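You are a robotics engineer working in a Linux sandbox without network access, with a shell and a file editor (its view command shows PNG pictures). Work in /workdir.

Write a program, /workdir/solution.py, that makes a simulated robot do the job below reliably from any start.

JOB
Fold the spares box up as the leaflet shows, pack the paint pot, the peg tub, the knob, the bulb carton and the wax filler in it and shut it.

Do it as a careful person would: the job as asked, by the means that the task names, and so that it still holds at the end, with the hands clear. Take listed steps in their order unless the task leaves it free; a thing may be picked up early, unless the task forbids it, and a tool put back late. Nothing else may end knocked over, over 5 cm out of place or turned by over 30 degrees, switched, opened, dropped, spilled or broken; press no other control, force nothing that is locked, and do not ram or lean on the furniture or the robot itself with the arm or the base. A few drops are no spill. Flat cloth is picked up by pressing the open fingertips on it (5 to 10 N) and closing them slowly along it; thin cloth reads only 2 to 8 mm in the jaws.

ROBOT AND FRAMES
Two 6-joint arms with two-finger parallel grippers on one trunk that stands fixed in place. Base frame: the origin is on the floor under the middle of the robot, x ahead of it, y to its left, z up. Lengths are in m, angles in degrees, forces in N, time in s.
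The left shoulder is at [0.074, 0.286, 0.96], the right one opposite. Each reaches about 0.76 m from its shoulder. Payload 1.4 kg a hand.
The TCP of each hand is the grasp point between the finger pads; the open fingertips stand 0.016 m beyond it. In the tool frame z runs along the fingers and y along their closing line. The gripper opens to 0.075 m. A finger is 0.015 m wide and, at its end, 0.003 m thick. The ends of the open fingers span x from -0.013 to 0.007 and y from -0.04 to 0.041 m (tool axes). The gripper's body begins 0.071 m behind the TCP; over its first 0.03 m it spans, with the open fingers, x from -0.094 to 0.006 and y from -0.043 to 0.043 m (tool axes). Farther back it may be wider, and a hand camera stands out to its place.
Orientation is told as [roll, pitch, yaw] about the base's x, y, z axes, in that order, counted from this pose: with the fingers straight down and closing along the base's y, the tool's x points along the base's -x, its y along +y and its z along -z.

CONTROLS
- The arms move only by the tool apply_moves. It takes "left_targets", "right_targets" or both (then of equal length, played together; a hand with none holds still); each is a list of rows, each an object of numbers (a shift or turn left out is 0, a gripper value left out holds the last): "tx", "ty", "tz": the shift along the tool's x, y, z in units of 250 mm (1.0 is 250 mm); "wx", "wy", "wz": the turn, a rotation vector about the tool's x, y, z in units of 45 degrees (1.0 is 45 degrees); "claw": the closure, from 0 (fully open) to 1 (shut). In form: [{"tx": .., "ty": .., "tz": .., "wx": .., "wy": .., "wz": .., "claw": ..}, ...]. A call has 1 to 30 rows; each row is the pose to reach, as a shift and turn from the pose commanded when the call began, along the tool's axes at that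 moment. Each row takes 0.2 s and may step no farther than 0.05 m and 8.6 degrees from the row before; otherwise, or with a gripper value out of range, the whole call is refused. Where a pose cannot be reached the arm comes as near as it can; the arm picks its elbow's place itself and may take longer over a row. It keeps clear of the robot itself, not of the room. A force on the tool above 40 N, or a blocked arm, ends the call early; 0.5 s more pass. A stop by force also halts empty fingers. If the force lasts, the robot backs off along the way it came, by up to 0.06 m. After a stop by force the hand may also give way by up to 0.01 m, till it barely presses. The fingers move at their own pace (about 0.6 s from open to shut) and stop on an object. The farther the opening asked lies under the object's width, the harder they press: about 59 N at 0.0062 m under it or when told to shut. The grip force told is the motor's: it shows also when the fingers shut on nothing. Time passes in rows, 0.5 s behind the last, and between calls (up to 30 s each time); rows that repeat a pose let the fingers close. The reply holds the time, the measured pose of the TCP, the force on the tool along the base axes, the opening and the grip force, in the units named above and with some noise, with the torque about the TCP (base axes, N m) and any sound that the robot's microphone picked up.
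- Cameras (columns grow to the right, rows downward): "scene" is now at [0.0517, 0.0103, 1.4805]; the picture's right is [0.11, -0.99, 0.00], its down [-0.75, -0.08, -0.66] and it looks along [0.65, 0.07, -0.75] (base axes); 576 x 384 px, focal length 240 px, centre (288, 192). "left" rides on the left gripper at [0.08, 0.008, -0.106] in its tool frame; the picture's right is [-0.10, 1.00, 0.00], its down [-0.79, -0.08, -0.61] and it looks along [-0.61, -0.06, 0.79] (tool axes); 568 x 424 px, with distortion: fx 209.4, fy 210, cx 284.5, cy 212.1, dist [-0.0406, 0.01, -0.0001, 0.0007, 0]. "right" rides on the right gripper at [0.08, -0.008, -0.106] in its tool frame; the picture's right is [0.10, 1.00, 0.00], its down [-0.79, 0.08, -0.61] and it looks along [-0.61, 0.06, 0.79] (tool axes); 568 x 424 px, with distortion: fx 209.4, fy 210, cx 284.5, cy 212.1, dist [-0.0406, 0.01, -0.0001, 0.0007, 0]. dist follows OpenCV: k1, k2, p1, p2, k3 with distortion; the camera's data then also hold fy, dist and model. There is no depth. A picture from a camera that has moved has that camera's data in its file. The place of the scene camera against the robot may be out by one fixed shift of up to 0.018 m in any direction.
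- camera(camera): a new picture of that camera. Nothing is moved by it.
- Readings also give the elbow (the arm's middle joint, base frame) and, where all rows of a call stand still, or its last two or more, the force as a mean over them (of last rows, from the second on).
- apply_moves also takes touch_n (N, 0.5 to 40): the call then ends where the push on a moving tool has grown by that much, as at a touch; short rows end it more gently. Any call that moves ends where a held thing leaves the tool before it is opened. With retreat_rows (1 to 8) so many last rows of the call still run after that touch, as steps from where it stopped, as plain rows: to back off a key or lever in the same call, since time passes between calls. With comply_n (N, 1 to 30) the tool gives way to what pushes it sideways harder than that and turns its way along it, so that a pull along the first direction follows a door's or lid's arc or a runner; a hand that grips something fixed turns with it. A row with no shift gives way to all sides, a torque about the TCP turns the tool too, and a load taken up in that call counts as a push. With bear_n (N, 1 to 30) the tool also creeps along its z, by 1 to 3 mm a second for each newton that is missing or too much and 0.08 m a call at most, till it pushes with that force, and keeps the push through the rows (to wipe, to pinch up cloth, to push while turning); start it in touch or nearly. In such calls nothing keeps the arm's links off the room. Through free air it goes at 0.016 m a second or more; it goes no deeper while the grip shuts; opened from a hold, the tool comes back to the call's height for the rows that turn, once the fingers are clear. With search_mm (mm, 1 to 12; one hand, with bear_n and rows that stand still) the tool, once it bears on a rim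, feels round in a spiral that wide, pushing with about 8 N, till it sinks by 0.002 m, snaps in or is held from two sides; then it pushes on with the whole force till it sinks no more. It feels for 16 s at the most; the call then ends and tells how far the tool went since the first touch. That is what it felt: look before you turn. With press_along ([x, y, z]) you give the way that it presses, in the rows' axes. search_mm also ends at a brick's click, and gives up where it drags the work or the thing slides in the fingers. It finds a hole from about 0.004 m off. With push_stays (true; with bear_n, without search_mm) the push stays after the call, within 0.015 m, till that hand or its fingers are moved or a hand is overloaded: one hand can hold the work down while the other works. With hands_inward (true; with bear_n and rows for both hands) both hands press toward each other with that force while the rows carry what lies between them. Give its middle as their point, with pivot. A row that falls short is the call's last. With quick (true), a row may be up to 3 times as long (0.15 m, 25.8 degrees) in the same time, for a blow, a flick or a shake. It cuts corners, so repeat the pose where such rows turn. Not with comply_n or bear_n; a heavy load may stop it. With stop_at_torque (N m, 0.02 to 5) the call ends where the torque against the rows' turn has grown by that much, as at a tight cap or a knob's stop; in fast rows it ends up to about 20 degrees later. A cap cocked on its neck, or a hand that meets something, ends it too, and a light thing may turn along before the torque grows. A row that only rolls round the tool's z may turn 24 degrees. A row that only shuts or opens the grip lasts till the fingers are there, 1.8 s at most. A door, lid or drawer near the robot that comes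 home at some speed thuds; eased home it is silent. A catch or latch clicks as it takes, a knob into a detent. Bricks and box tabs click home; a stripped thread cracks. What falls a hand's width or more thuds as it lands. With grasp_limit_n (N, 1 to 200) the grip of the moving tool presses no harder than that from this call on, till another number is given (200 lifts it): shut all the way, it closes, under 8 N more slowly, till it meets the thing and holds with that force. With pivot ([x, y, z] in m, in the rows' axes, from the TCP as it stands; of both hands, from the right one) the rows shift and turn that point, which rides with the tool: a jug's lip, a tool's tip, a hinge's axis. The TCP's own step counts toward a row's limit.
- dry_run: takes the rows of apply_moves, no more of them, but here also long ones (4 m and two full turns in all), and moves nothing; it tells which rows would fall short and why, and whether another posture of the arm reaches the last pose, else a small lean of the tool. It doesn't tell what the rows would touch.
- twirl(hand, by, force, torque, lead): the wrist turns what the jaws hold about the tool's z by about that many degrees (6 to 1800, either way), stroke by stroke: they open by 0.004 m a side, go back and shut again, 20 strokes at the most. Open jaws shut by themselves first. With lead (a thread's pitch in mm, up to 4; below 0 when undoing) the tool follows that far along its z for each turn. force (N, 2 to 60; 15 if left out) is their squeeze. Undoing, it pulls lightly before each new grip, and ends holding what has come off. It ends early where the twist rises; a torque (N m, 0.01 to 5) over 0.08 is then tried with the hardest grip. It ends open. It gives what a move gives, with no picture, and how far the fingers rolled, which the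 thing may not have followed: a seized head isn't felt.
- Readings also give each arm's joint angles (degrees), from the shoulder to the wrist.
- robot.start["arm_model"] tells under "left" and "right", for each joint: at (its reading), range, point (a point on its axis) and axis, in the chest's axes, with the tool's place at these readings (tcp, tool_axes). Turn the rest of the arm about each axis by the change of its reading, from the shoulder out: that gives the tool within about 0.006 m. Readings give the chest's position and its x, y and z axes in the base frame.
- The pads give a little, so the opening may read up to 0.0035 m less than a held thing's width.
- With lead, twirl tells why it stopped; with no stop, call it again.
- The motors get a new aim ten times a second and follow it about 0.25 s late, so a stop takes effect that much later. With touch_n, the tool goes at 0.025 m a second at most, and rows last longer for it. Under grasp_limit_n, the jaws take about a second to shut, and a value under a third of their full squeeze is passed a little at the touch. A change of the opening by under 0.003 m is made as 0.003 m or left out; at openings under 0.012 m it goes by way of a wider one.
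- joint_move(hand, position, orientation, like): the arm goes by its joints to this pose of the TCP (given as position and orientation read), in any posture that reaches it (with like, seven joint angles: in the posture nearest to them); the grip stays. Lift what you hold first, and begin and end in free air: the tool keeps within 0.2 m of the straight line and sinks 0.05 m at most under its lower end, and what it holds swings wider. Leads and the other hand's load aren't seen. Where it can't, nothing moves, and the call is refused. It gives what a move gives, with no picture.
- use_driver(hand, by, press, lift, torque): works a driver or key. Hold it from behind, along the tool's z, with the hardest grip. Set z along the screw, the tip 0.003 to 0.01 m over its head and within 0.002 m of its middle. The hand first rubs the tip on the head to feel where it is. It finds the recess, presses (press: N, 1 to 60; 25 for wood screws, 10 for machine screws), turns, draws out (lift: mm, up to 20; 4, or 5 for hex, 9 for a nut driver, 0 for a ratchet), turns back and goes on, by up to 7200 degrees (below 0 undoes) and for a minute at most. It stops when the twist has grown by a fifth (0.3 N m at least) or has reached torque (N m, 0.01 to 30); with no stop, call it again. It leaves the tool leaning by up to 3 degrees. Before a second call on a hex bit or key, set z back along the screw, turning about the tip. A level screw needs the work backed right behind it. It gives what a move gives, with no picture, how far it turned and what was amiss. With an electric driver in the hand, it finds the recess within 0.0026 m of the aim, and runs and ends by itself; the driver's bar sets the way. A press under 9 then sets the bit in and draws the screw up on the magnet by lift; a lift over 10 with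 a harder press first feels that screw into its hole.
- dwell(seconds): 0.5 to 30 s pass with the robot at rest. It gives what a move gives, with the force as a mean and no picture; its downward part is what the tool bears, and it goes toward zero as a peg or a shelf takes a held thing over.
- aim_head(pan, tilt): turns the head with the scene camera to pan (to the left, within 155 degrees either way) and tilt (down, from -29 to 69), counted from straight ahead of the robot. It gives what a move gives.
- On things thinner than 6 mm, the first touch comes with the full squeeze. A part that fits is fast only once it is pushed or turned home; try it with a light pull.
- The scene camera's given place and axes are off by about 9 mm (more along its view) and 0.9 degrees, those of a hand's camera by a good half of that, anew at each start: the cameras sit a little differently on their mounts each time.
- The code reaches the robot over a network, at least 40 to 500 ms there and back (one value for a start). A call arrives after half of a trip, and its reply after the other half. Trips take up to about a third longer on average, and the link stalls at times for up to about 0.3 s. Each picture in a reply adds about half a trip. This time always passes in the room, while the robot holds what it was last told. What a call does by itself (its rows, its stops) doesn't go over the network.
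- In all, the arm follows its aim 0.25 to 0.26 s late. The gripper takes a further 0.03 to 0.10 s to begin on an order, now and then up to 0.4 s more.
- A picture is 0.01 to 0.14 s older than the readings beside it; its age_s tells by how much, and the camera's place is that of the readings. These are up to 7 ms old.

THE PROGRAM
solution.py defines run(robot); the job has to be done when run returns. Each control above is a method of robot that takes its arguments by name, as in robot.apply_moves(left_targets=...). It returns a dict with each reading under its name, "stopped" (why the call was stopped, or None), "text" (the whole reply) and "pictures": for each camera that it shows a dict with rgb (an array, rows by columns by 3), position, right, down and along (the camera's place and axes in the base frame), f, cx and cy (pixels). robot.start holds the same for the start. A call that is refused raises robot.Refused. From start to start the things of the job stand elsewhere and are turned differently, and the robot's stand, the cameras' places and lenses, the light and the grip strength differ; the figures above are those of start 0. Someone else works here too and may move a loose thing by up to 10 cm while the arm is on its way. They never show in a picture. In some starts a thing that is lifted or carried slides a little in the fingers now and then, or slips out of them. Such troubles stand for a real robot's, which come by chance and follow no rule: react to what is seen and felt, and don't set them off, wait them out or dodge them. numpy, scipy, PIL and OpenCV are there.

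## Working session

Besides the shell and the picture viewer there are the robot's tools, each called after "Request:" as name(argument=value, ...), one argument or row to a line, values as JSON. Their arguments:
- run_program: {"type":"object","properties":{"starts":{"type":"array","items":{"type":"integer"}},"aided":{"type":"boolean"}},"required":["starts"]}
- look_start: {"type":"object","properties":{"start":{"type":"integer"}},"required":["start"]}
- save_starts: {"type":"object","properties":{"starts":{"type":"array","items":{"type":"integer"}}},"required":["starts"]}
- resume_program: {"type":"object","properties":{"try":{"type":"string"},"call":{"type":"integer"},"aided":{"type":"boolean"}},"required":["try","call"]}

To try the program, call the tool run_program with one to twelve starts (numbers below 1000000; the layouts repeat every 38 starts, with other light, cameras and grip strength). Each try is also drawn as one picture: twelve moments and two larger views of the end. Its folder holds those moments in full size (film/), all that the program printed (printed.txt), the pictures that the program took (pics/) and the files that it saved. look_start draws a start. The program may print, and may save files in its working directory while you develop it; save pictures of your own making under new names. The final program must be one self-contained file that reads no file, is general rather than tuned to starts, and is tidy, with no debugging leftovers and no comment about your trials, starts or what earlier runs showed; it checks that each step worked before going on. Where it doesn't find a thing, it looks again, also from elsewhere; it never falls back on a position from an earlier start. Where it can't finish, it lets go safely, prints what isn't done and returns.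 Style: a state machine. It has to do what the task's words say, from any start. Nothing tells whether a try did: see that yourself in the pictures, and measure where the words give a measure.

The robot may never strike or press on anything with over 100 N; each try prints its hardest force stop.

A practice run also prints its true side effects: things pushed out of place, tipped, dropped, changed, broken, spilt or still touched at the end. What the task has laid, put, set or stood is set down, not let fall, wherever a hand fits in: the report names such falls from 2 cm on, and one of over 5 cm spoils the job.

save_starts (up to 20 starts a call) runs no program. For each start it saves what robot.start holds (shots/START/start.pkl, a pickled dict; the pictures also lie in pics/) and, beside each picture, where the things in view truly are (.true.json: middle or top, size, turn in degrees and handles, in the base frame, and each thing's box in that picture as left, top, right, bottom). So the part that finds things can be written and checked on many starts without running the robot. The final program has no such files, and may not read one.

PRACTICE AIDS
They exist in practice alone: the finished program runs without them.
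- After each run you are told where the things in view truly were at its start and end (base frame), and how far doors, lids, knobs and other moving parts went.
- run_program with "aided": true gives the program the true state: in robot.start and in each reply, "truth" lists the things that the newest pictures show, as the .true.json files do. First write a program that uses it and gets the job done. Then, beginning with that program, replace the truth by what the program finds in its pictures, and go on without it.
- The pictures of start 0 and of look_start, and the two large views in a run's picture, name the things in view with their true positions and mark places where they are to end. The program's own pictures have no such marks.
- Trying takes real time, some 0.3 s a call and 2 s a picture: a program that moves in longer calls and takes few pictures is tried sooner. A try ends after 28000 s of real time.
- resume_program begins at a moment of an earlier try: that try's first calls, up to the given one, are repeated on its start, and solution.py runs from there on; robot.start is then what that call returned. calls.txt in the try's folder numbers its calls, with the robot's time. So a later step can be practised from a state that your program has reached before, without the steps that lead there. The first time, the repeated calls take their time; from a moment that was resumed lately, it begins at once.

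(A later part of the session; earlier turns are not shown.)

Request:
run_program(
  starts=[0,1,3,5,7,12,15,19,20,23,31,36],
  aided=true,
)

```text
start 0: the program ran to its end; ended at 363 s after 184 calls; force stops 0; side effects: spares is still touched; picture: runs/079_start0/film.png
truly, at the start (base frame, m): spares box middle [0.429, 0.099, 0.741], turned -107.0 degrees; paint pot middle [0.576, -0.233, 0.77], turned -67.0 degrees; spares box inside top [0.431, 0.098, 0.743], turned -107.0 degrees; peg tub middle [0.589, -0.319, 0.765], turned -67.0 degrees; knob middle [0.496, -0.268, 0.766], turned -67.0 degrees; bulb carton middle [0.501, -0.355, 0.768], turned -59.0 degrees; wax filler middle [0.409, -0.327, 0.762], turned -72.0 degrees; spares box right front ear middle [0.294, 0.004, 0.741], turned to -0.0 degrees (shut 90.0, open 0.0); spares box wall top middle [0.308, 0.136, 0.741], turned to -0.0 degrees (shut 90.0, open 0.0); spares box inner wall middle [0.283, 0.144, 0.741], turned to 0.0 degrees (shut 90.0, open 0.0); spares box front wall middle [0.334, 0.128, 0.741], turned to -0.0 degrees (shut 90.0, open 0.0); spares box right side middle [0.392, -0.026, 0.741], turned to 0.0 degrees (shut 90.0, open 0.0); spares box left front ear middle [0.369, 0.253, 0.741], turned to -0.0 degrees (shut 90.0, open 0.0); spares box right back ear middle [0.487, -0.054, 0.741], turned to 0.0 degrees (shut 90.0, open 0.0); spares box back wall middle [0.525, 0.07, 0.741], turned to -0.0 degrees (shut 90.0, open 0.0); spares box left side middle [0.467, 0.223, 0.741], turned to 0.0 degrees (shut 90.0, open 0.0)
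truly, at the end (base frame, m): spares box middle [0.408, 0.066, 0.741], turned -103.0 degrees; paint pot middle [0.576, -0.233, 0.77], turned -67.0 degrees; spares box inside top [0.41, 0.066, 0.743], turned -103.0 degrees; peg tub middle [0.589, -0.319, 0.765], turned -67.0 degrees; knob middle [0.496, -0.268, 0.766], turned -67.0 degrees; wax filler middle [0.409, -0.327, 0.762], turned -72.0 degrees; spares box left side middle [0.438, 0.193, 0.741], turned to -0.0 degrees (shut 90.0, open 0.0); spares box back wall middle [0.506, 0.043, 0.741], turned to 0.0 degrees (shut 90.0, open 0.0); spares box right side middle [0.378, -0.061, 0.742], turned to 0.0 degrees (shut 90.0, open 0.0); spares box left front ear middle [0.339, 0.216, 0.742], turned to 0.1 degrees (shut 90.0, open 0.0); spares box left back ear middle [0.535, 0.169, 0.742], turned to 0.1 degrees (shut 90.0, open 0.0); spares box front wall middle [0.311, 0.089, 0.742], turned to 0.0 degrees (shut 90.0, open 0.0); spares box right back ear middle [0.475, -0.084, 0.742], turned to 0.1 degrees (shut 90.0, open 0.0); spares box wall top middle [0.285, 0.095, 0.742], turned to 0.0 degrees (shut 90.0, open 0.0); spares box right front ear middle [0.278, -0.037, 0.742], turned to 0.0 degrees (shut 90.0, open 0.0); spares box inner wall middle [0.259, 0.102, 0.742], turned to -0.0 degrees (shut 90.0, open 0.0)
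truly, parts that move: spares box right front ear turns from 90 (shut) to 0 (open) degrees: -0 at the start, -0.1 to -0 on the way, 0 at the end; spares box wall top turns from 90 (shut) to 0 (open) degrees: -0 at the start, -0 to -0 on the way, 0 at the end; spares box inner wall turns from 90 (shut) to 0 (open) degrees: 0 at the start, 0 to 0 on the way, -0 at the end; spares box front wall turns from 90 (shut) to 0 (open) degrees: -0 at the start, -0 to 0.3 on the way, 0 at the end; spares box right side turns from 90 (shut) to 0 (open) degrees: 0 at the start, -0.1 to 1 on the way, 0 at the end; spares box left front ear turns from 90 (shut) to 0 (open) degrees: -0 at the start, -0 to 0.1 on the way, 0.1 at the end; spares box right back ear turns from 90 (shut) to 0 (open) degrees: 0 at the start, 0 to 0.1 on the way, 0.1 at the end; spares box back wall turns from 90 (shut) to 0 (open) degrees: -0 at the start, -0 to -0 on the way, 0 at the end

start 1: the program ran to its end; ended at 995 s after 580 calls; force stops 0; side effects: ws knob was dropped, not set down; knob was let fall 6 cm into its place; picture: runs/079_start1/film.png
truly, at the start (base frame, m): spares box middle [0.437, 0.2, 0.741], turned -83.0 degrees; paint pot middle [0.531, -0.011, 0.77], turned -34.0 degrees; spares box inside top [0.439, 0.2, 0.743], turned -83.0 degrees; peg tub middle [0.588, -0.076, 0.765], turned -34.0 degrees; knob middle [0.482, -0.083, 0.766], turned -34.0 degrees; bulb carton middle [0.533, -0.154, 0.768], turned -26.0 degrees; wax filler middle [0.441, -0.18, 0.762], turned -39.0 degrees; spares box front wall middle [0.338, 0.187, 0.741], turned to -0.0 degrees (shut 90.0, open 0.0); spares box wall top middle [0.311, 0.184, 0.741], turned to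 -0.0 degrees (shut 90.0, open 0.0); spares box inner wall middle [0.285, 0.181, 0.741], turned to 0.0 degrees (shut 90.0, open 0.0); spares box right front ear middle [0.352, 0.058, 0.741], turned to -0.0 degrees (shut 90.0, open 0.0); spares box left front ear middle [0.319, 0.316, 0.741], turned to -0.0 degrees (shut 90.0, open 0.0); spares box right side middle [0.454, 0.071, 0.741], turned to 0.0 degrees (shut 90.0, open 0.0); spares box left side middle [0.421, 0.329, 0.741], turned to 0.0 degrees (shut 90.0, open 0.0); spares box back wall middle [0.537, 0.213, 0.741], turned to -0.0 degrees (shut 90.0, open 0.0); spares board middle [0.514, -0.111, 0.746], turned -34.0 degrees
truly, at the end (base frame, m): spares box middle [0.377, 0.161, 0.741], turned -76.0 degrees; spares box inside top [0.378, 0.162, 0.743], turned -76.0 degrees; peg tub middle [0.397, 0.154, 0.756], turned 42.0 degrees; knob middle [0.344, 0.023, 0.753], turned -80.0 degrees; bulb carton middle [0.518, -0.189, 0.768], turned -16.0 degrees; wax filler middle [0.431, -0.231, 0.762], turned -29.0 degrees; spares board middle [0.491, -0.151, 0.746], turned -24.0 degrees; spares box right side middle [0.403, 0.058, 0.765], turned to 88.8 degrees (shut 90.0, open 0.0); spares box right lid wing middle [0.558, 0.101, 0.831], turned to 86.8 degrees (shut 90.0, open 0.0); spares box wall top middle [0.306, 0.143, 0.789], turned to 78.7 degrees (shut 90.0, open 0.0); spares box front wall middle [0.302, 0.142, 0.765], turned to 89.5 degrees (shut 90.0, open 0.0); spares box back wall middle [0.469, 0.185, 0.756], turned to 38.7 degrees (shut 90.0, open 0.0); spares box lid middle [0.541, 0.203, 0.815], turned to -0.4 degrees (shut 90.0, open 0.0)
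truly, parts that move: spares box front wall turns from 90 (shut) to 0 (open) degrees: -0 at the start, -0 to 90.6 on the way, 89.5 at the end; spares box wall top turns from 90 (shut) to 0 (open) degrees: -0 at the start, -2.4 to 97.3 on the way, 78.7 at the end; spares box inner wall turns from 90 (shut) to 0 (open) degrees: 0 at the start, -1.9 to 111.1 on the way, 100.2 at the end; spares box right front ear turns from 90 (shut) to 0 (open) degrees: -0 at the start, -1.2 to 137.5 on the way, 89.6 at the end; spares box left front ear turns from 90 (shut) to 0 (open) degrees: -0 at the start, -2 to 138 on the way, 89.6 at the end; spares box right side turns from 90 (shut) to 0 (open) degrees: 0 at the start, 0 to 135.1 on the way, 88.8 at the end; spares box left side turns from 90 (shut) to 0 (open) degrees: 0 at the start, 0 to 135.8 on the way, 88.9 at the end; spares box back wall turns from 90 (shut) to 0 (open) degrees: -0 at the start, -3.5 to 88.4 on the way, 38.7 at the end

start 3: the program ran to its end; ended at 1309 s after 834 calls; force stops 1, the hardest at 40 N; side effects: none; picture: runs/079_start3/film.png
truly, at the start (base frame, m): spares box middle [0.397, 0.215, 0.741], turned -80.0 degrees; paint pot middle [0.462, -0.095, 0.77], turned 35.0 degrees; spares box inside top [0.398, 0.215, 0.743], turned -80.0 degrees; peg tub middle [0.544, -0.064, 0.765], turned 35.0 degrees; knob middle [0.512, -0.166, 0.766], turned 35.0 degrees; bulb carton middle [0.597, -0.143, 0.768], turned 43.0 degrees; wax filler middle [0.588, -0.238, 0.762], turned 30.0 degrees; spares box right front ear middle [0.319, 0.069, 0.741], turned to -0.0 degrees (shut 90.0, open 0.0); spares box front wall middle [0.298, 0.197, 0.741], turned to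 -0.0 degrees (shut 90.0, open 0.0); spares box wall top middle [0.271, 0.192, 0.741], turned to -0.0 degrees (shut 90.0, open 0.0); spares box inner wall middle [0.246, 0.187, 0.741], turned to -0.0 degrees (shut 90.0, open 0.0); spares box right side middle [0.42, 0.087, 0.741], turned to 0.0 degrees (shut 90.0, open 0.0); spares box left front ear middle [0.272, 0.324, 0.741], turned to -0.0 degrees (shut 90.0, open 0.0); spares box right back ear middle [0.518, 0.105, 0.741], turned to 0.0 degrees (shut 90.0, open 0.0); spares box back wall middle [0.495, 0.233, 0.741], turned to -0.0 degrees (shut 90.0, open 0.0); spares box left side middle [0.373, 0.343, 0.741], turned to 0.0 degrees (shut 90.0, open 0.0)
truly, at the end (base frame, m): spares box inside top [0.47, 0.151, 0.743], turned -60.0 degrees; spares box left lid wing middle [0.419, 0.24, 0.767], turned to 87.8 degrees (shut 90.0, open 0.0); spares box left side middle [0.415, 0.242, 0.765], turned to 89.6 degrees (shut 90.0, open 0.0); spares box wall top middle [0.404, 0.113, 0.789], turned to 77.9 degrees (shut 90.0, open 0.0); spares box lid middle [0.472, 0.153, 0.785], turned to 92.7 degrees (shut 90.0, open 0.0); spares box inner wall middle [0.408, 0.115, 0.767], turned to 101.1 degrees (shut 90.0, open 0.0); spares box front wall middle [0.402, 0.112, 0.765], turned to 89.5 degrees (shut 90.0, open 0.0); spares box back wall middle [0.534, 0.188, 0.765], turned to 90.0 degrees (shut 90.0, open 0.0); spares board middle [0.55, -0.146, 0.746], turned 35.0 degrees; spares box right side middle [0.521, 0.058, 0.765], turned to 89.6 degrees (shut 90.0, open 0.0)
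truly, parts that move: spares box right front ear turns from 90 (shut) to 0 (open) degrees: -0 at the start, -2 to 137.5 on the way, 89.6 at the end; spares box front wall turns from 90 (shut) to 0 (open) degrees: -0 at the start, -0 to 90.8 on the way, 89.5 at the end; spares box wall top turns from 90 (shut) to 0 (open) degrees: -0 at the start, -0 to 98.6 on the way, 77.9 at the end; spares box inner wall turns from 90 (shut) to 0 (open) degrees: -0 at the start, -0 to 111.2 on the way, 101.1 at the end; spares box right side turns from 90 (shut) to 0 (open) degrees: 0 at the start, 0 to 135.8 on the way, 89.6 at the end; spares box left front ear turns from 90 (shut) to 0 (open) degrees: -0 at the start, -2.5 to 137.9 on the way, 89.6 at the end; spares box right back ear turns from 90 (shut) to 0 (open) degrees: 0 at the start, -2.2 to 139.1 on the way, 85.2 at the end; spares box back wall turns from 90 (shut) to 0 (open) degrees: -0 at the start, -1.5 to 90.5 on the way, 90 at the end

start 5: the program ran to its end; ended at 1432 s after 789 calls; force stops 0; side effects: none; picture: runs/079_start5/film.png
truly, at the start (base frame, m): spares box middle [0.411, 0.16, 0.741], turned -59.0 degrees; paint pot middle [0.542, -0.094, 0.77], turned 60.0 degrees; spares box inside top [0.412, 0.161, 0.743], turned -59.0 degrees; peg tub middle [0.603, -0.033, 0.765], turned 60.0 degrees; knob middle [0.617, -0.138, 0.766], turned 60.0 degrees; bulb carton middle [0.684, -0.082, 0.768], turned 68.0 degrees; wax filler middle [0.716, -0.173, 0.762], turned 55.0 degrees; spares box front wall middle [0.325, 0.108, 0.741], turned to -0.0 degrees (shut 90.0, open 0.0); spares box wall top middle [0.302, 0.094, 0.741], turned to -0.0 degrees (shut 90.0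, open 0.0); spares box inner wall middle [0.28, 0.08, 0.741], turned to 0.0 degrees (shut 90.0, open 0.0); spares box left front ear middle [0.256, 0.218, 0.741], turned to -0.0 degrees (shut 90.0, open 0.0); spares box left side middle [0.343, 0.271, 0.741], turned to 0.0 degrees (shut 90.0, open 0.0); spares box right front ear middle [0.391, -0.005, 0.741], turned to -0.0 degrees (shut 90.0, open 0.0); spares box right side middle [0.478, 0.049, 0.741], turned to 0.0 degrees (shut 90.0, open 0.0); spares box back wall middle [0.496, 0.212, 0.741], turned to -0.0 degrees (shut 90.0, open 0.0); spares box left back ear middle [0.428, 0.323, 0.741], turned to 0.0 degrees (shut 90.0, open 0.0)
truly, at the end (base frame, m): spares box right lid wing middle [0.424, -0.057, 0.768], turned to 87.7 degrees (shut 90.0, open 0.0); spares box right side middle [0.42, -0.059, 0.765], turned to 89.4 degrees (shut 90.0, open 0.0); spares box wall top middle [0.395, 0.068, 0.789], turned to 81.0 degrees (shut 90.0, open 0.0); spares box left side middle [0.504, 0.136, 0.765], turned to 89.4 degrees (shut 90.0, open 0.0); spares box left lid wing middle [0.505, 0.132, 0.768], turned to 87.7 degrees (shut 90.0, open 0.0); box leaflet middle [0.35, 0.608, 0.873], turned -56.0 degrees; spares box front wall middle [0.392, 0.069, 0.765], turned to 89.5 degrees (shut 90.0, open 0.0); spares box inner wall middle [0.398, 0.066, 0.767], turned to 98.0 degrees (shut 90.0, open 0.0); spares box lid middle [0.467, 0.036, 0.786], turned to 92.1 degrees (shut 90.0, open 0.0); spares box back wall middle [0.533, 0.008, 0.765], turned to 89.7 degrees (shut 90.0, open 0.0); spares board middle [0.643, -0.104, 0.746], turned 60.0 degrees
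truly, parts that move: spares box front wall turns from 90 (shut) to 0 (open) degrees: -0 at the start, -0 to 90.6 on the way, 89.5 at the end; spares box wall top turns from 90 (shut) to 0 (open) degrees: -0 at the start, -0 to 98.7 on the way, 81 at the end; spares box inner wall turns from 90 (shut) to 0 (open) degrees: 0 at the start, 0 to 107.4 on the way, 98 at the end; spares box left front ear turns from 90 (shut) to 0 (open) degrees: -0 at the start, -1.3 to 138.2 on the way, 89.6 at the end; spares box left side turns from 90 (shut) to 0 (open) degrees: 0 at the start, 0 to 135.3 on the way, 89.4 at the end; spares box right front ear turns from 90 (shut) to 0 (open) degrees: -0 at the start, -1.7 to 137.1 on the way, 89.6 at the end; spares box right side turns from 90 (shut) to 0 (open) degrees: 0 at the start, 0 to 135.5 on the way, 89.4 at the end; spares box back wall turns from 90 (shut) to 0 (open) degrees: -0 at the start, -3.1 to 90.5 on the way, 89.7 at the end

start 7: the program ran to its end; ended at 1202 s after 766 calls; force stops 0; side effects: none; picture: runs/079_start7/film.png
truly, at the start (base frame, m): spares box middle [0.364, 0.002, 0.741], turned -85.0 degrees; paint pot middle [0.453, -0.379, 0.77], turned -139.0 degrees; spares box inside top [0.366, 0.002, 0.743], turned -85.0 degrees; peg tub middle [0.376, -0.417, 0.765], turned -139.0 degrees; knob middle [0.396, -0.313, 0.766], turned -139.0 degrees; bulb carton middle [0.315, -0.344, 0.768], turned -131.0 degrees; wax filler middle [0.314, -0.248, 0.762], turned -144.0 degrees; spares box front wall middle [0.264, -0.008, 0.741], turned to -0.0 degrees (shut 90.0, open 0.0); spares box wall top middle [0.238, -0.01, 0.741], turned to -0.0 degrees (shut 90.0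, open 0.0); spares box inner wall middle [0.211, -0.013, 0.741], turned to 0.0 degrees (shut 90.0, open 0.0); spares box right front ear middle [0.275, -0.137, 0.741], turned to -0.0 degrees (shut 90.0, open 0.0); spares board middle [0.361, -0.337, 0.746], turned -139.0 degrees; spares box left front ear middle [0.25, 0.122, 0.741], turned to -0.0 degrees (shut 90.0, open 0.0); spares box right side middle [0.377, -0.128, 0.741], turned to 0.0 degrees (shut 90.0, open 0.0); spares box left side middle [0.352, 0.132, 0.741], turned to 0.0 degrees (shut 90.0, open 0.0); spares box back wall middle [0.464, 0.011, 0.741], turned to -0.0 degrees (shut 90.0, open 0.0)
truly, at the end (base frame, m): spares box middle [0.507, -0.026, 0.741], turned -103.0 degrees; paint pot middle [0.56, 0.017, 0.761], turned -137.0 degrees; spares box inside top [0.508, -0.026, 0.743], turned -103.0 degrees; peg tub middle [0.523, -0.041, 0.756], turned -27.0 degrees; knob middle [0.539, -0.099, 0.757], turned -110.0 degrees; bulb carton middle [0.507, 0.031, 0.759], turned 169.0 degrees; wax filler middle [0.479, -0.084, 0.753], turned 167.0 degrees; spares box wall top middle [0.435, -0.009, 0.789], turned to 79.1 degrees (shut 90.0, open 0.0); spares box inner wall middle [0.439, -0.01, 0.767], turned to 99.9 degrees (shut 90.0, open 0.0); spares box right side middle [0.483, -0.13, 0.765], turned to 88.6 degrees (shut 90.0, open 0.0); spares box front wall middle [0.432, -0.009, 0.765], turned to 89.5 degrees (shut 90.0, open 0.0); spares box right front ear middle [0.418, -0.085, 0.766], turned to 89.9 degrees (shut 90.0, open 0.0); spares box right lid wing middle [0.568, -0.146, 0.851], turned to 85.8 degrees (shut 90.0, open 0.0); spares box right back ear middle [0.562, -0.121, 0.766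], turned to 85.6 degrees (shut 90.0, open 0.0); spares box left side middle [0.53, 0.078, 0.765], turned to 89.2 degrees (shut 90.0, open 0.0); spares box lid flap middle [0.587, -0.044, 0.926], turned to 69.3 degrees (shut 90.0, open 0.0)
truly, parts that move: spares box front wall turns from 90 (shut) to 0 (open) degrees: -0 at the start, -0 to 90.7 on the way, 89.5 at the end; spares box wall top turns from 90 (shut) to 0 (open) degrees: -0 at the start, -0 to 98 on the way, 79.1 at the end; spares box inner wall turns from 90 (shut) to 0 (open) degrees: 0 at the start, 0 to 109.1 on the way, 99.9 at the end; spares box right front ear turns from 90 (shut) to 0 (open) degrees: -0 at the start, -0.9 to 138.2 on the way, 89.9 at the end; spares box left front ear turns from 90 (shut) to 0 (open) degrees: -0 at the start, -1.6 to 137.9 on the way, 89.6 at the end; spares box right side turns from 90 (shut) to 0 (open) degrees: 0 at the start, 0 to 134.9 on the way, 88.6 at the end; spares box left side turns from 90 (shut) to 0 (open) degrees: 0 at the start, 0 to 135.5 on the way, 89.2 at the end; spares box back wall turns from 90 (shut) to 0 (open) degrees: -0 at the start, -2.2 to 90.5 on the way, 48.8 at the end

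start 12: the program ran to its end; ended at 261 s after 145 calls; force stops 0; side effects: none; picture: runs/079_start12/film.png
truly, at the start (base frame, m): spares box middle [0.418, 0.291, 0.741], turned -112.0 degrees; paint pot middle [0.64, -0.123, 0.77], turned -132.0 degrees; spares box inside top [0.419, 0.29, 0.743], turned -112.0 degrees; peg tub middle [0.567, -0.171, 0.765], turned -132.0 degrees; knob middle [0.575, -0.065, 0.766], turned -132.0 degrees; bulb carton middle [0.498, -0.106, 0.768], turned -124.0 degrees; wax filler middle [0.484, -0.011, 0.762], turned -137.0 degrees; spares box right side middle [0.369, 0.17, 0.741], turned to 0.0 degrees (shut 90.0, open 0.0); spares box right front ear middle [0.274, 0.208, 0.741], turned to -0.0 degrees (shut 90.0, open 0.0); spares box right back ear middle [0.462, 0.133, 0.741], turned to 0.0 degrees (shut 90.0, open 0.0); spares box front wall middle [0.325, 0.328, 0.741], turned to -0.0 degrees (shut 90.0, open 0.0); spares box back wall middle [0.511, 0.253, 0.741], turned to -0.0 degrees (shut 90.0, open 0.0); spares box wall top middle [0.3, 0.338, 0.741], turned to -0.0 degrees (shut 90.0, open 0.0); spares box inner wall middle [0.276, 0.348, 0.741], turned to 0.0 degrees (shut 90.0, open 0.0); spares box right lid wing middle [0.557, 0.105, 0.741], turned to 0.0 degrees (shut 90.0, open 0.0); spares box lid middle [0.599, 0.217, 0.741], turned to 0.0 degrees (shut 90.0, open 0.0)
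truly, at the end (base frame, m): spares box middle [0.427, 0.253, 0.742], turned -98.0 degrees; paint pot middle [0.64, -0.123, 0.77], turned -132.0 degrees; spares box inside top [0.429, 0.252, 0.743], turned -98.0 degrees; peg tub middle [0.567, -0.171, 0.765], turned -132.0 degrees; knob middle [0.575, -0.065, 0.766], turned -132.0 degrees; bulb carton middle [0.498, -0.106, 0.768], turned -124.0 degrees; wax filler middle [0.484, -0.011, 0.762], turned -137.0 degrees; spares box front wall middle [0.328, 0.266, 0.742], turned to 0.0 degrees (shut 90.0, open 0.0); spares box wall top middle [0.301, 0.269, 0.742], turned to -0.0 degrees (shut 90.0, open 0.0); spares box inner wall middle [0.275, 0.273, 0.742], turned to -0.0 degrees (shut 90.0, open 0.0); spares box left front ear middle [0.343, 0.395, 0.742], turned to 0.0 degrees (shut 90.0, open 0.0); spares box left side middle [0.444, 0.382, 0.742], turned to 0.0 degrees (shut 90.0, open 0.0); spares box right front ear middle [0.308, 0.137, 0.742], turned to 0.0 degrees (shut 90.0, open 0.0); spares box right side middle [0.41, 0.124, 0.742], turned to 0.0 degrees (shut 90.0, open 0.0); spares box back wall middle [0.526, 0.239, 0.742], turned to 0.0 degrees (shut 90.0, open 0.0); spares box left back ear middle [0.543, 0.368, 0.742], turned to 0.0 degrees (shut 90.0, open 0.0)
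truly, parts that move: spares box right side turns from 90 (shut) to 0 (open) degrees: 0 at the start, 0 to 0 on the way, 0 at the end; spares box right front ear turns from 90 (shut) to 0 (open) degrees: -0 at the start, -0 to -0 on the way, 0 at the end; spares box right back ear turns from 90 (shut) to 0 (open) degrees: 0 at the start, 0 to 0 on the way, 0 at the end; spares box front wall turns from 90 (shut) to 0 (open) degrees: -0 at the start, -0 to -0 on the way, 0 at the end; spares box back wall turns from 90 (shut) to 0 (open) degrees: -0 at the start, -0 to -0 on the way, 0 at the end; spares box wall top turns from 90 (shut) to 0 (open) degrees: -0 at the start, -0 to -0 on the way, -0 at the end; spares box inner wall turns from 90 (shut) to 0 (open) degrees: 0 at the start, 0 to 0 on the way, -0 at the end; spares box right lid wing turns from 90 (shut) to 0 (open) degrees: 0 at the start, 0 to 0 on the way, 0 at the end

start 15: the program ran to its end; ended at 1622 s after 897 calls; force stops 1, the hardest at 40 N; side effects: none; picture: runs/079_start15/film.png
truly, at the start (base frame, m): spares box middle [0.397, 0.159, 0.741], turned -35.0 degrees; paint pot middle [0.473, -0.267, 0.77], turned 53.0 degrees; spares box inside top [0.398, 0.16, 0.743], turned -35.0 degrees; peg tub middle [0.541, -0.213, 0.765], turned 53.0 degrees; knob middle [0.543, -0.319, 0.766], turned 53.0 degrees; bulb carton middle [0.616, -0.271, 0.768], turned 61.0 degrees; wax filler middle [0.637, -0.365, 0.762], turned 48.0 degrees; spares box inner wall middle [0.31, 0.032, 0.741], turned to -0.0 degrees (shut 90.0, open 0.0); spares box wall top middle [0.325, 0.054, 0.741], turned to -0.0 degrees (shut 90.0, open 0.0); spares box front wall middle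 [0.34, 0.076, 0.741], turned to -0.0 degrees (shut 90.0, open 0.0); spares box left front ear middle [0.231, 0.148, 0.741], turned to -0.0 degrees (shut 90.0, open 0.0); spares box right front ear middle [0.446, 0.001, 0.741], turned to -0.0 degrees (shut 90.0, open 0.0); spares box left side middle [0.289, 0.233, 0.741], turned to 0.0 degrees (shut 90.0, open 0.0); spares box right side middle [0.504, 0.085, 0.741], turned to 0.0 degrees (shut 90.0, open 0.0); spares box back wall middle [0.453, 0.241, 0.741], turned to -0.0 degrees (shut 90.0, open 0.0); spares box left back ear middle [0.346, 0.315, 0.741], turned to 0.0 degrees (shut 90.0, open 0.0)
truly, at the end (base frame, m): spares box inside top [0.474, 0.089, 0.743], turned -59.0 degrees; spares box left side middle [0.418, 0.18, 0.765], turned to 89.6 degrees (shut 90.0, open 0.0); spares box left lid wing middle [0.423, 0.179, 0.767], turned to 87.8 degrees (shut 90.0, open 0.0); spares box lid middle [0.478, 0.091, 0.785], turned to 93.6 degrees (shut 90.0, open 0.0); spares box wall top middle [0.41, 0.051, 0.789], turned to 79.8 degrees (shut 90.0, open 0.0); spares board middle [0.572, -0.289, 0.746], turned 53.0 degrees; spares box inner wall middle [0.413, 0.053, 0.767], turned to 99.2 degrees (shut 90.0, open 0.0); spares box front wall middle [0.407, 0.049, 0.765], turned to 89.5 degrees (shut 90.0, open 0.0); spares box back wall middle [0.539, 0.128, 0.765], turned to 89.1 degrees (shut 90.0, open 0.0); spares box right side middle [0.527, -0.003, 0.765], turned to 89.6 degrees (shut 90.0, open 0.0)
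truly, parts that move: spares box inner wall turns from 90 (shut) to 0 (open) degrees: -0 at the start, -0 to 109.1 on the way, 99.2 at the end; spares box wall top turns from 90 (shut) to 0 (open) degrees: -0 at the start, -0.1 to 97.9 on the way, 79.8 at the end; spares box front wall turns from 90 (shut) to 0 (open) degrees: -0 at the start, -0 to 90.7 on the way, 89.5 at the end; spares box left front ear turns from 90 (shut) to 0 (open) degrees: -0 at the start, -0.9 to 136.8 on the way, 89.6 at the end; spares box right front ear turns from 90 (shut) to 0 (open) degrees: -0 at the start, -1.7 to 138 on the way, 89.6 at the end; spares box left side turns from 90 (shut) to 0 (open) degrees: 0 at the start, 0 to 135 on the way, 89.6 at the end; spares box right side turns from 90 (shut) to 0 (open) degrees: 0 at the start, 0 to 135.6 on the way, 89.6 at the end; spares box back wall turns from 90 (shut) to 0 (open) degrees: -0 at the start, -2.9 to 90.5 on the way, 89.1 at the end

start 19: the program ran to its end; ended at 472 s after 205 calls; force stops 0; side effects: spares is still touched; picture: runs/079_start19/film.png
truly, at the start (base frame, m): spares box middle [0.338, 0.176, 0.741], turned -81.0 degrees; paint pot middle [0.496, -0.001, 0.77], turned 11.0 degrees; spares box inside top [0.339, 0.176, 0.743], turned -81.0 degrees; peg tub middle [0.583, -0.006, 0.765], turned 11.0 degrees; knob middle [0.513, -0.087, 0.766], turned 11.0 degrees; bulb carton middle [0.599, -0.1, 0.768], turned 19.0 degrees; wax filler middle [0.553, -0.184, 0.762], turned 6.0 degrees; spares box right side middle [0.358, 0.047, 0.741], turned to 0.0 degrees (shut 90.0, open 0.0); spares box front wall middle [0.238, 0.16, 0.741], turned to -0.0 degrees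 (shut 90.0, open 0.0); spares box right front ear middle [0.256, 0.031, 0.741], turned to -0.0 degrees (shut 90.0, open 0.0); spares box wall top middle [0.212, 0.156, 0.741], turned to -0.0 degrees (shut 90.0, open 0.0); spares box inner wall middle [0.186, 0.152, 0.741], turned to -0.0 degrees (shut 90.0, open 0.0); spares box back wall middle [0.437, 0.191, 0.741], turned to -0.0 degrees (shut 90.0, open 0.0); spares box right back ear middle [0.456, 0.063, 0.741], turned to 0.0 degrees (shut 90.0, open 0.0); spares box left side middle [0.318, 0.304, 0.741], turned to 0.0 degrees (shut 90.0, open 0.0); spares box left front ear middle [0.216, 0.288, 0.741], turned to -0.0 degrees (shut 90.0, open 0.0)
truly, at the end (base frame, m): spares box middle [0.403, 0.222, 0.741], turned -86.0 degrees; paint pot middle [0.496, -0.001, 0.77], turned 11.0 degrees; spares box inside top [0.405, 0.222, 0.743], turned -86.0 degrees; peg tub middle [0.583, -0.006, 0.765], turned 11.0 degrees; knob middle [0.513, -0.087, 0.766], turned 11.0 degrees; bulb carton middle [0.599, -0.1, 0.768], turned 19.0 degrees; wax filler middle [0.553, -0.184, 0.762], turned 6.0 degrees; spares box left side middle [0.395, 0.352, 0.741], turned to -0.0 degrees (shut 90.0, open 0.0); spares box back wall middle [0.503, 0.229, 0.741], turned to 0.0 degrees (shut 90.0, open 0.0); spares box left front ear middle [0.293, 0.345, 0.742], turned to 0.0 degrees (shut 90.0, open 0.0); spares box left back ear middle [0.494, 0.358, 0.742], turned to 0.1 degrees (shut 90.0, open 0.0); spares box front wall middle [0.303, 0.215, 0.742], turned to 0.0 degrees (shut 90.0, open 0.0); spares box right side middle [0.412, 0.092, 0.742], turned to 0.0 degrees (shut 90.0, open 0.0); spares box right back ear middle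 [0.511, 0.099, 0.742], turned to 0.0 degrees (shut 90.0, open 0.0); spares box wall top middle [0.276, 0.213, 0.742], turned to -0.0 degrees (shut 90.0, open 0.0); spares box right front ear middle [0.31, 0.085, 0.742], turned to 0.0 degrees (shut 90.0, open 0.0)
truly, parts that move: spares box right side turns from 90 (shut) to 0 (open) degrees: 0 at the start, 0 to 1.4 on the way, 0 at the end; spares box front wall turns from 90 (shut) to 0 (open) degrees: -0 at the start, -0 to -0 on the way, 0 at the end; spares box right front ear turns from 90 (shut) to 0 (open) degrees: -0 at the start, -0 to -0 on the way, 0 at the end; spares box wall top turns from 90 (shut) to 0 (open) degrees: -0 at the start, -0 to -0 on the way, -0 at the end; spares box inner wall turns from 90 (shut) to 0 (open) degrees: -0 at the start, -0 to -0 on the way, -0 at the end; spares box back wall turns from 90 (shut) to 0 (open) degrees: -0 at the start, -0 to -0 on the way, 0 at the end; spares box right back ear turns from 90 (shut) to 0 (open) degrees: 0 at the start, 0 to 0 on the way, 0 at the end; spares box left side turns from 90 (shut) to 0 (open) degrees: 0 at the start, 0 to 0 on the way, -0 at the end

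start 20: the program ran to its end; ended at 1394 s after 832 calls; force stops 0; side effects: spares lid is still touched; spares flap is still touched; picture: runs/079_start20/film.png
truly, at the start (base frame, m): spares box middle [0.278, 0.117, 0.741], turned -47.0 degrees; paint pot middle [0.479, -0.109, 0.77], turned 113.0 degrees; spares box inside top [0.28, 0.118, 0.743], turned -47.0 degrees; peg tub middle [0.466, -0.023, 0.765], turned 113.0 degrees; knob middle [0.559, -0.074, 0.766], turned 113.0 degrees; bulb carton middle [0.554, 0.013, 0.768], turned 121.0 degrees; wax filler middle [0.646, -0.015, 0.762], turned 108.0 degrees; spares box back wall middle [0.352, 0.185, 0.741], turned to -0.0 degrees (shut 90.0, open 0.0); spares box lid middle [0.421, 0.25, 0.741], turned to -0.0 degrees (shut 90.0, open 0.0); spares box right back ear middle [0.44, 0.09, 0.741], turned to 0.0 degrees (shut 90.0, open 0.0); spares box right side middle [0.367, 0.022, 0.741], turned to 0.0 degrees (shut 90.0, open 0.0); spares box right lid wing middle [0.505, 0.164, 0.741], turned to 0.0 degrees (shut 90.0, open 0.0); spares box left back ear middle [0.263, 0.28, 0.741], turned to 0.0 degrees (shut 90.0, open 0.0); spares box left lid wing middle [0.342, 0.34, 0.741], turned to 0.0 degrees (shut 90.0, open 0.0); spares box left side middle [0.19, 0.212, 0.741], turned to 0.0 degrees (shut 90.0, open 0.0); spares box front wall middle [0.205, 0.049, 0.741], turned to -0.0 degrees (shut 90.0, open 0.0)
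truly, at the end (base frame, m): spares box middle [0.49, 0.165, 0.741], turned -68.0 degrees; wax filler middle [0.478, 0.117, 0.753], turned 112.0 degrees; spares box lid flap middle [0.433, 0.142, 0.813], turned to 90.0 degrees (shut 90.0, open 0.0); spares box wall top middle [0.422, 0.138, 0.789], turned to 77.8 degrees (shut 90.0, open 0.0); spares box lid middle [0.501, 0.17, 0.81], turned to 76.8 degrees (shut 90.0, open 0.0); spares box inner wall middle [0.425, 0.14, 0.767], turned to 101.1 degrees (shut 90.0, open 0.0); spares box front wall middle [0.419, 0.137, 0.765], turned to 89.5 degrees (shut 90.0, open 0.0); spares box right lid wing middle [0.531, 0.071, 0.794], turned to 87.2 degrees (shut 90.0, open 0.0); spares box left lid wing middle [0.456, 0.262, 0.794], turned to 86.9 degrees (shut 90.0, open 0.0); spares box back wall middle [0.563, 0.194, 0.765], turned to 85.5 degrees (shut 90.0, open 0.0); spares box left side middle [0.451, 0.265, 0.765], turned to 88.7 degrees (shut 90.0, open 0.0); spares board middle [0.547, -0.034, 0.746], turned 113.0 degrees
truly, parts that move: spares box back wall turns from 90 (shut) to 0 (open) degrees: -0 at the start, -2.2 to 90.5 on the way, 85.5 at the end; spares box lid turns from 90 (shut) to 0 (open) degrees: -0 at the start, -1.2 to 76.8 on the way, 76.8 at the end; spares box right back ear turns from 90 (shut) to 0 (open) degrees: 0 at the start, -0.6 to 138.8 on the way, 85.4 at the end; spares box right side turns from 90 (shut) to 0 (open) degrees: 0 at the start, 0 to 134.8 on the way, 88.7 at the end; spares box right lid wing turns from 90 (shut) to 0 (open) degrees: 0 at the start, 0 to 147.7 on the way, 87.2 at the end; spares box left back ear turns from 90 (shut) to 0 (open) degrees: 0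 at the start, -1.2 to 136.2 on the way, 90 at the end; spares box left lid wing turns from 90 (shut) to 0 (open) degrees: 0 at the start, 0 to 147.2 on the way, 86.9 at the end; spares box left side turns from 90 (shut) to 0 (open) degrees: 0 at the start, 0 to 135.2 on the way, 88.7 at the end

start 23: the program ran to its end; ended at 1333 s after 763 calls; force stops 0; side effects: none; picture: runs/079_start23/film.png
truly, at the start (base frame, m): spares box middle [0.314, -0.001, 0.741], turned -88.0 degrees; paint pot middle [0.395, -0.221, 0.77], turned 13.0 degrees; spares box inside top [0.315, -0.001, 0.743], turned -88.0 degrees; peg tub middle [0.482, -0.224, 0.765], turned 13.0 degrees; knob middle [0.414, -0.306, 0.766], turned 13.0 degrees; bulb carton middle [0.501, -0.317, 0.768], turned 21.0 degrees; wax filler middle [0.457, -0.402, 0.762], turned 8.0 degrees; spares box front wall middle [0.213, -0.004, 0.741], turned to -0.0 degrees (shut 90.0, open 0.0); spares box wall top middle [0.187, -0.005, 0.741], turned to -0.0 degrees (shut 90.0, open 0.0); spares box inner wall middle [0.16, -0.006, 0.741], turned to -0.0 degrees (shut 90.0, open 0.0); spares box right side middle [0.318, -0.131, 0.741], turned to 0.0 degrees (shut 90.0, open 0.0); spares box right front ear middle [0.215, -0.134, 0.741], turned to -0.0 degrees (shut 90.0, open 0.0); spares box back wall middle [0.414, 0.002, 0.741], turned to -0.0 degrees (shut 90.0, open 0.0); spares box left side middle [0.31, 0.129, 0.741], turned to 0.0 degrees (shut 90.0, open 0.0); spares box left front ear middle [0.207, 0.126, 0.741], turned to -0.0 degrees (shut 90.0, open 0.0); spares box right back ear middle [0.417, -0.128, 0.741], turned to 0.0 degrees (shut 90.0, open 0.0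)
truly, at the end (base frame, m): spares board middle [0.456, -0.301, 0.746], turned 13.0 degrees; spares box right lid wing middle [0.424, -0.07, 0.772], turned to 87.7 degrees (shut 90.0, open 0.0); spares box right side middle [0.419, -0.072, 0.765], turned to 89.6 degrees (shut 90.0, open 0.0); spares box wall top middle [0.395, 0.055, 0.789], turned to 78.2 degrees (shut 90.0, open 0.0); spares box left lid wing middle [0.508, 0.117, 0.772], turned to 87.7 degrees (shut 90.0, open 0.0); spares box left side middle [0.506, 0.122, 0.765], turned to 89.5 degrees (shut 90.0, open 0.0); spares box lid flap middle [0.403, 0.052, 0.772], turned to 87.8 degrees (shut 90.0, open 0.0); spares box front wall middle [0.392, 0.056, 0.765], turned to 89.5 degrees (shut 90.0, open 0.0); spares box inner wall middle [0.399, 0.053, 0.767], turned to 100.7 degrees (shut 90.0, open 0.0); box leaflet middle [0.666, 0.411, 0.873], turned -87.0 degrees; spares box lid middle [0.469, 0.022, 0.79], turned to 91.6 degrees (shut 90.0, open 0.0); spares box back wall middle [0.534, -0.007, 0.765], turned to 87.2 degrees (shut 90.0, open 0.0)
truly, parts that move: spares box front wall turns from 90 (shut) to 0 (open) degrees: -0 at the start, -0 to 90.7 on the way, 89.5 at the end; spares box wall top turns from 90 (shut) to 0 (open) degrees: -0 at the start, -1.2 to 97.3 on the way, 78.2 at the end; spares box inner wall turns from 90 (shut) to 0 (open) degrees: -0 at the start, -0.9 to 111.6 on the way, 100.7 at the end; spares box right side turns from 90 (shut) to 0 (open) degrees: 0 at the start, 0 to 135 on the way, 89.6 at the end; spares box right front ear turns from 90 (shut) to 0 (open) degrees: -0 at the start, -1 to 138.4 on the way, 89.6 at the end; spares box back wall turns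 from 90 (shut) to 0 (open) degrees: -0 at the start, -2.3 to 90.5 on the way, 87.2 at the end; spares box left side turns from 90 (shut) to 0 (open) degrees: 0 at the start, 0 to 135.5 on the way, 89.5 at the end; spares box left front ear turns from 90 (shut) to 0 (open) degrees: -0 at the start, -1.7 to 137.4 on the way, 89.6 at the end

start 31: the program ran to its end; ended at 381 s after 204 calls; force stops 0; side effects: spares is still touched; picture: runs/079_start31/film.png
truly, at the start (base frame, m): spares box middle [0.332, 0.071, 0.741], turned -109.0 degrees; paint pot middle [0.531, -0.229, 0.77], turned -103.0 degrees; spares box inside top [0.334, 0.071, 0.743], turned -109.0 degrees; peg tub middle [0.491, -0.306, 0.765], turned -103.0 degrees; knob middle [0.446, -0.21, 0.766], turned -103.0 degrees; bulb carton middle [0.399, -0.283, 0.768], turned -95.0 degrees; wax filler middle [0.341, -0.206, 0.762], turned -108.0 degrees; spares box front wall middle [0.237, 0.104, 0.741], turned to -0.0 degrees (shut 90.0, open 0.0); spares box wall top middle [0.212, 0.113, 0.741], turned to -0.0 degrees (shut 90.0, open 0.0); spares box right side middle [0.29, -0.052, 0.741], turned to 0.0 degrees (shut 90.0, open 0.0); spares box right front ear middle [0.193, -0.018, 0.741], turned to -0.0 degrees (shut 90.0, open 0.0); spares box inner wall middle [0.187, 0.121, 0.741], turned to -0.0 degrees (shut 90.0, open 0.0); spares box back wall middle [0.427, 0.039, 0.741], turned to -0.0 degrees (shut 90.0, open 0.0); spares box left side middle [0.374, 0.194, 0.741], turned to 0.0 degrees (shut 90.0, open 0.0); spares box right back ear middle [0.384, -0.084, 0.741], turned to 0.0 degrees (shut 90.0, open 0.0); spares box left front ear middle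 [0.278, 0.228, 0.741], turned to -0.0 degrees (shut 90.0, open 0.0)
truly, at the end (base frame, m): spares box middle [0.378, 0.08, 0.741], turned -114.0 degrees; paint pot middle [0.531, -0.229, 0.77], turned -103.0 degrees; spares box inside top [0.379, 0.079, 0.743], turned -114.0 degrees; peg tub middle [0.491, -0.306, 0.765], turned -103.0 degrees; knob middle [0.446, -0.21, 0.766], turned -103.0 degrees; wax filler middle [0.341, -0.206, 0.762], turned -108.0 degrees; spares box left side middle [0.431, 0.198, 0.741], turned to -0.0 degrees (shut 90.0, open 0.0); spares box front wall middle [0.286, 0.121, 0.742], turned to 0.4 degrees (shut 90.0, open 0.0); spares box right side middle [0.324, -0.039, 0.742], turned to 0.1 degrees (shut 90.0, open 0.0); spares box left back ear middle [0.522, 0.157, 0.742], turned to 0.1 degrees (shut 90.0, open 0.0); spares box left front ear middle [0.338, 0.24, 0.742], turned to 0.1 degrees (shut 90.0, open 0.0); spares box back wall middle [0.469, 0.039, 0.741], turned to 0.0 degrees (shut 90.0, open 0.0); spares box wall top middle [0.262, 0.132, 0.742], turned to -0.5 degrees (shut 90.0, open 0.0); spares box right front ear middle [0.231, 0.003, 0.742], turned to 0.0 degrees (shut 90.0, open 0.0); spares box right back ear middle [0.415, -0.08, 0.742], turned to 0.0 degrees (shut 90.0, open 0.0); spares box inner wall middle [0.238, 0.143, 0.742], turned to -0.4 degrees (shut 90.0, open 0.0)
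truly, parts that move: spares box front wall turns from 90 (shut) to 0 (open) degrees: -0 at the start, -0 to 1 on the way, 0.4 at the end; spares box wall top turns from 90 (shut) to 0 (open) degrees: -0 at the start, -1 to -0 on the way, -0.5 at the end; spares box right side turns from 90 (shut) to 0 (open) degrees: 0 at the start, -0.1 to 0.1 on the way, 0.1 at the end; spares box right front ear turns from 90 (shut) to 0 (open) degrees: -0 at the start, -0 to -0 on the way, 0 at the end; spares box inner wall turns from 90 (shut) to 0 (open) degrees: -0 at the start, -0.6 to -0 on the way, -0.4 at the end; spares box back wall turns from 90 (shut) to 0 (open) degrees: -0 at the start, -0 to -0 on the way, 0 at the end; spares box left side turns from 90 (shut) to 0 (open) degrees: 0 at the start, 0 to 0 on the way, -0 at the end; spares box right back ear turns from 90 (shut) to 0 (open) degrees: 0 at the start, 0 to 0 on the way, 0 at the end

start 36: the program ran to its end; ended at 1068 s after 621 calls; force stops 0; side effects: none; picture: runs/079_start36/film.png
truly, at the start (base frame, m): spares box middle [0.373, 0.126, 0.741], turned -41.0 degrees; paint pot middle [0.653, -0.179, 0.77], turned 165.0 degrees; spares box inside top [0.374, 0.127, 0.743], turned -41.0 degrees; peg tub middle [0.578, -0.136, 0.765], turned 165.0 degrees; knob middle [0.676, -0.095, 0.766], turned 165.0 degrees; bulb carton middle [0.604, -0.045, 0.768], turned 173.0 degrees; wax filler middle [0.683, 0.01, 0.762], turned 160.0 degrees; spares box left side middle [0.275, 0.211, 0.741], turned to 0.0 degrees (shut 90.0, open 0.0); spares box left front ear middle [0.208, 0.133, 0.741], turned to -0.0 degrees (shut 90.0, open 0.0); spares box front wall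 middle [0.308, 0.05, 0.741], turned to -0.0 degrees (shut 90.0, open 0.0); spares box wall top middle [0.29, 0.03, 0.741], turned to -0.0 degrees (shut 90.0, open 0.0); spares box left back ear middle [0.34, 0.286, 0.741], turned to 0.0 degrees (shut 90.0, open 0.0); spares box back wall middle [0.439, 0.202, 0.741], turned to -0.0 degrees (shut 90.0, open 0.0); spares box inner wall middle [0.273, 0.01, 0.741], turned to 0.0 degrees (shut 90.0, open 0.0); spares box right side middle [0.472, 0.041, 0.741], turned to 0.0 degrees (shut 90.0, open 0.0); spares box right front ear middle [0.405, -0.037, 0.741], turned to -0.0 degrees (shut 90.0, open 0.0)
truly, at the end (base frame, m): spares box middle [0.291, 0.098, 0.742], turned -112.0 degrees; paint pot middle [0.654, -0.179, 0.77], turned 165.0 degrees; spares box inside top [0.293, 0.097, 0.743], turned -112.0 degrees; peg tub middle [0.578, -0.136, 0.765], turned 165.0 degrees; knob middle [0.676, -0.095, 0.766], turned 165.0 degrees; bulb carton middle [0.604, -0.045, 0.768], turned 173.0 degrees; wax filler middle [0.683, 0.009, 0.762], turned 160.0 degrees; spares box right lid wing middle [0.432, -0.082, 0.756], turned to 53.5 degrees (shut 90.0, open 0.0); spares box right back ear middle [0.333, -0.006, 0.765], turned to 81.1 degrees (shut 90.0, open 0.0); spares box lid middle [0.472, 0.024, 0.742], turned to -0.0 degrees (shut 90.0, open 0.0); spares box back wall middle [0.384, 0.06, 0.742], turned to -0.0 degrees (shut 90.0, open 0.0); spares box right side middle [0.251, -0.001, 0.765], turned to 90.9 degrees (shut 90.0, open 0.0); spares box lid flap middle [0.544, -0.006, 0.759], turned to 69.1 degrees (shut 90.0, open 0.0); spares box left back ear middle [0.393, 0.143, 0.765], turned to 81.0 degrees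 (shut 90.0, open 0.0); spares box left lid wing middle [0.514, 0.118, 0.759], turned to 87.1 degrees (shut 90.0, open 0.0); spares board middle [0.637, -0.08, 0.746], turned 165.0 degrees
truly, parts that move: spares box left side turns from 90 (shut) to 0 (open) degrees: 0 at the start, 0 to 135.3 on the way, 89.4 at the end; spares box left front ear turns from 90 (shut) to 0 (open) degrees: -0 at the start, -1.3 to 138.5 on the way, 89.6 at the end; spares box front wall turns from 90 (shut) to 0 (open) degrees: -0 at the start, -0 to 90.8 on the way, 89.5 at the end; spares box wall top turns from 90 (shut) to 0 (open) degrees: -0 at the start, -2.3 to 97.7 on the way, 80.1 at the end; spares box left back ear turns from 90 (shut) to 0 (open) degrees: 0 at the start, -1.4 to 138.4 on the way, 81 at the end; spares box back wall turns from 90 (shut) to 0 (open) degrees: -0 at the start, -2.5 to 13.9 on the way, -0 at the end; spares box inner wall turns from 90 (shut) to 0 (open) degrees: 0 at the start, -1.8 to 107.7 on the way, 98.9 at the end; spares box right side turns from 90 (shut) to 0 (open) degrees: 0 at the start, 0 to 135.1 on the way, 90.9 at the end
```

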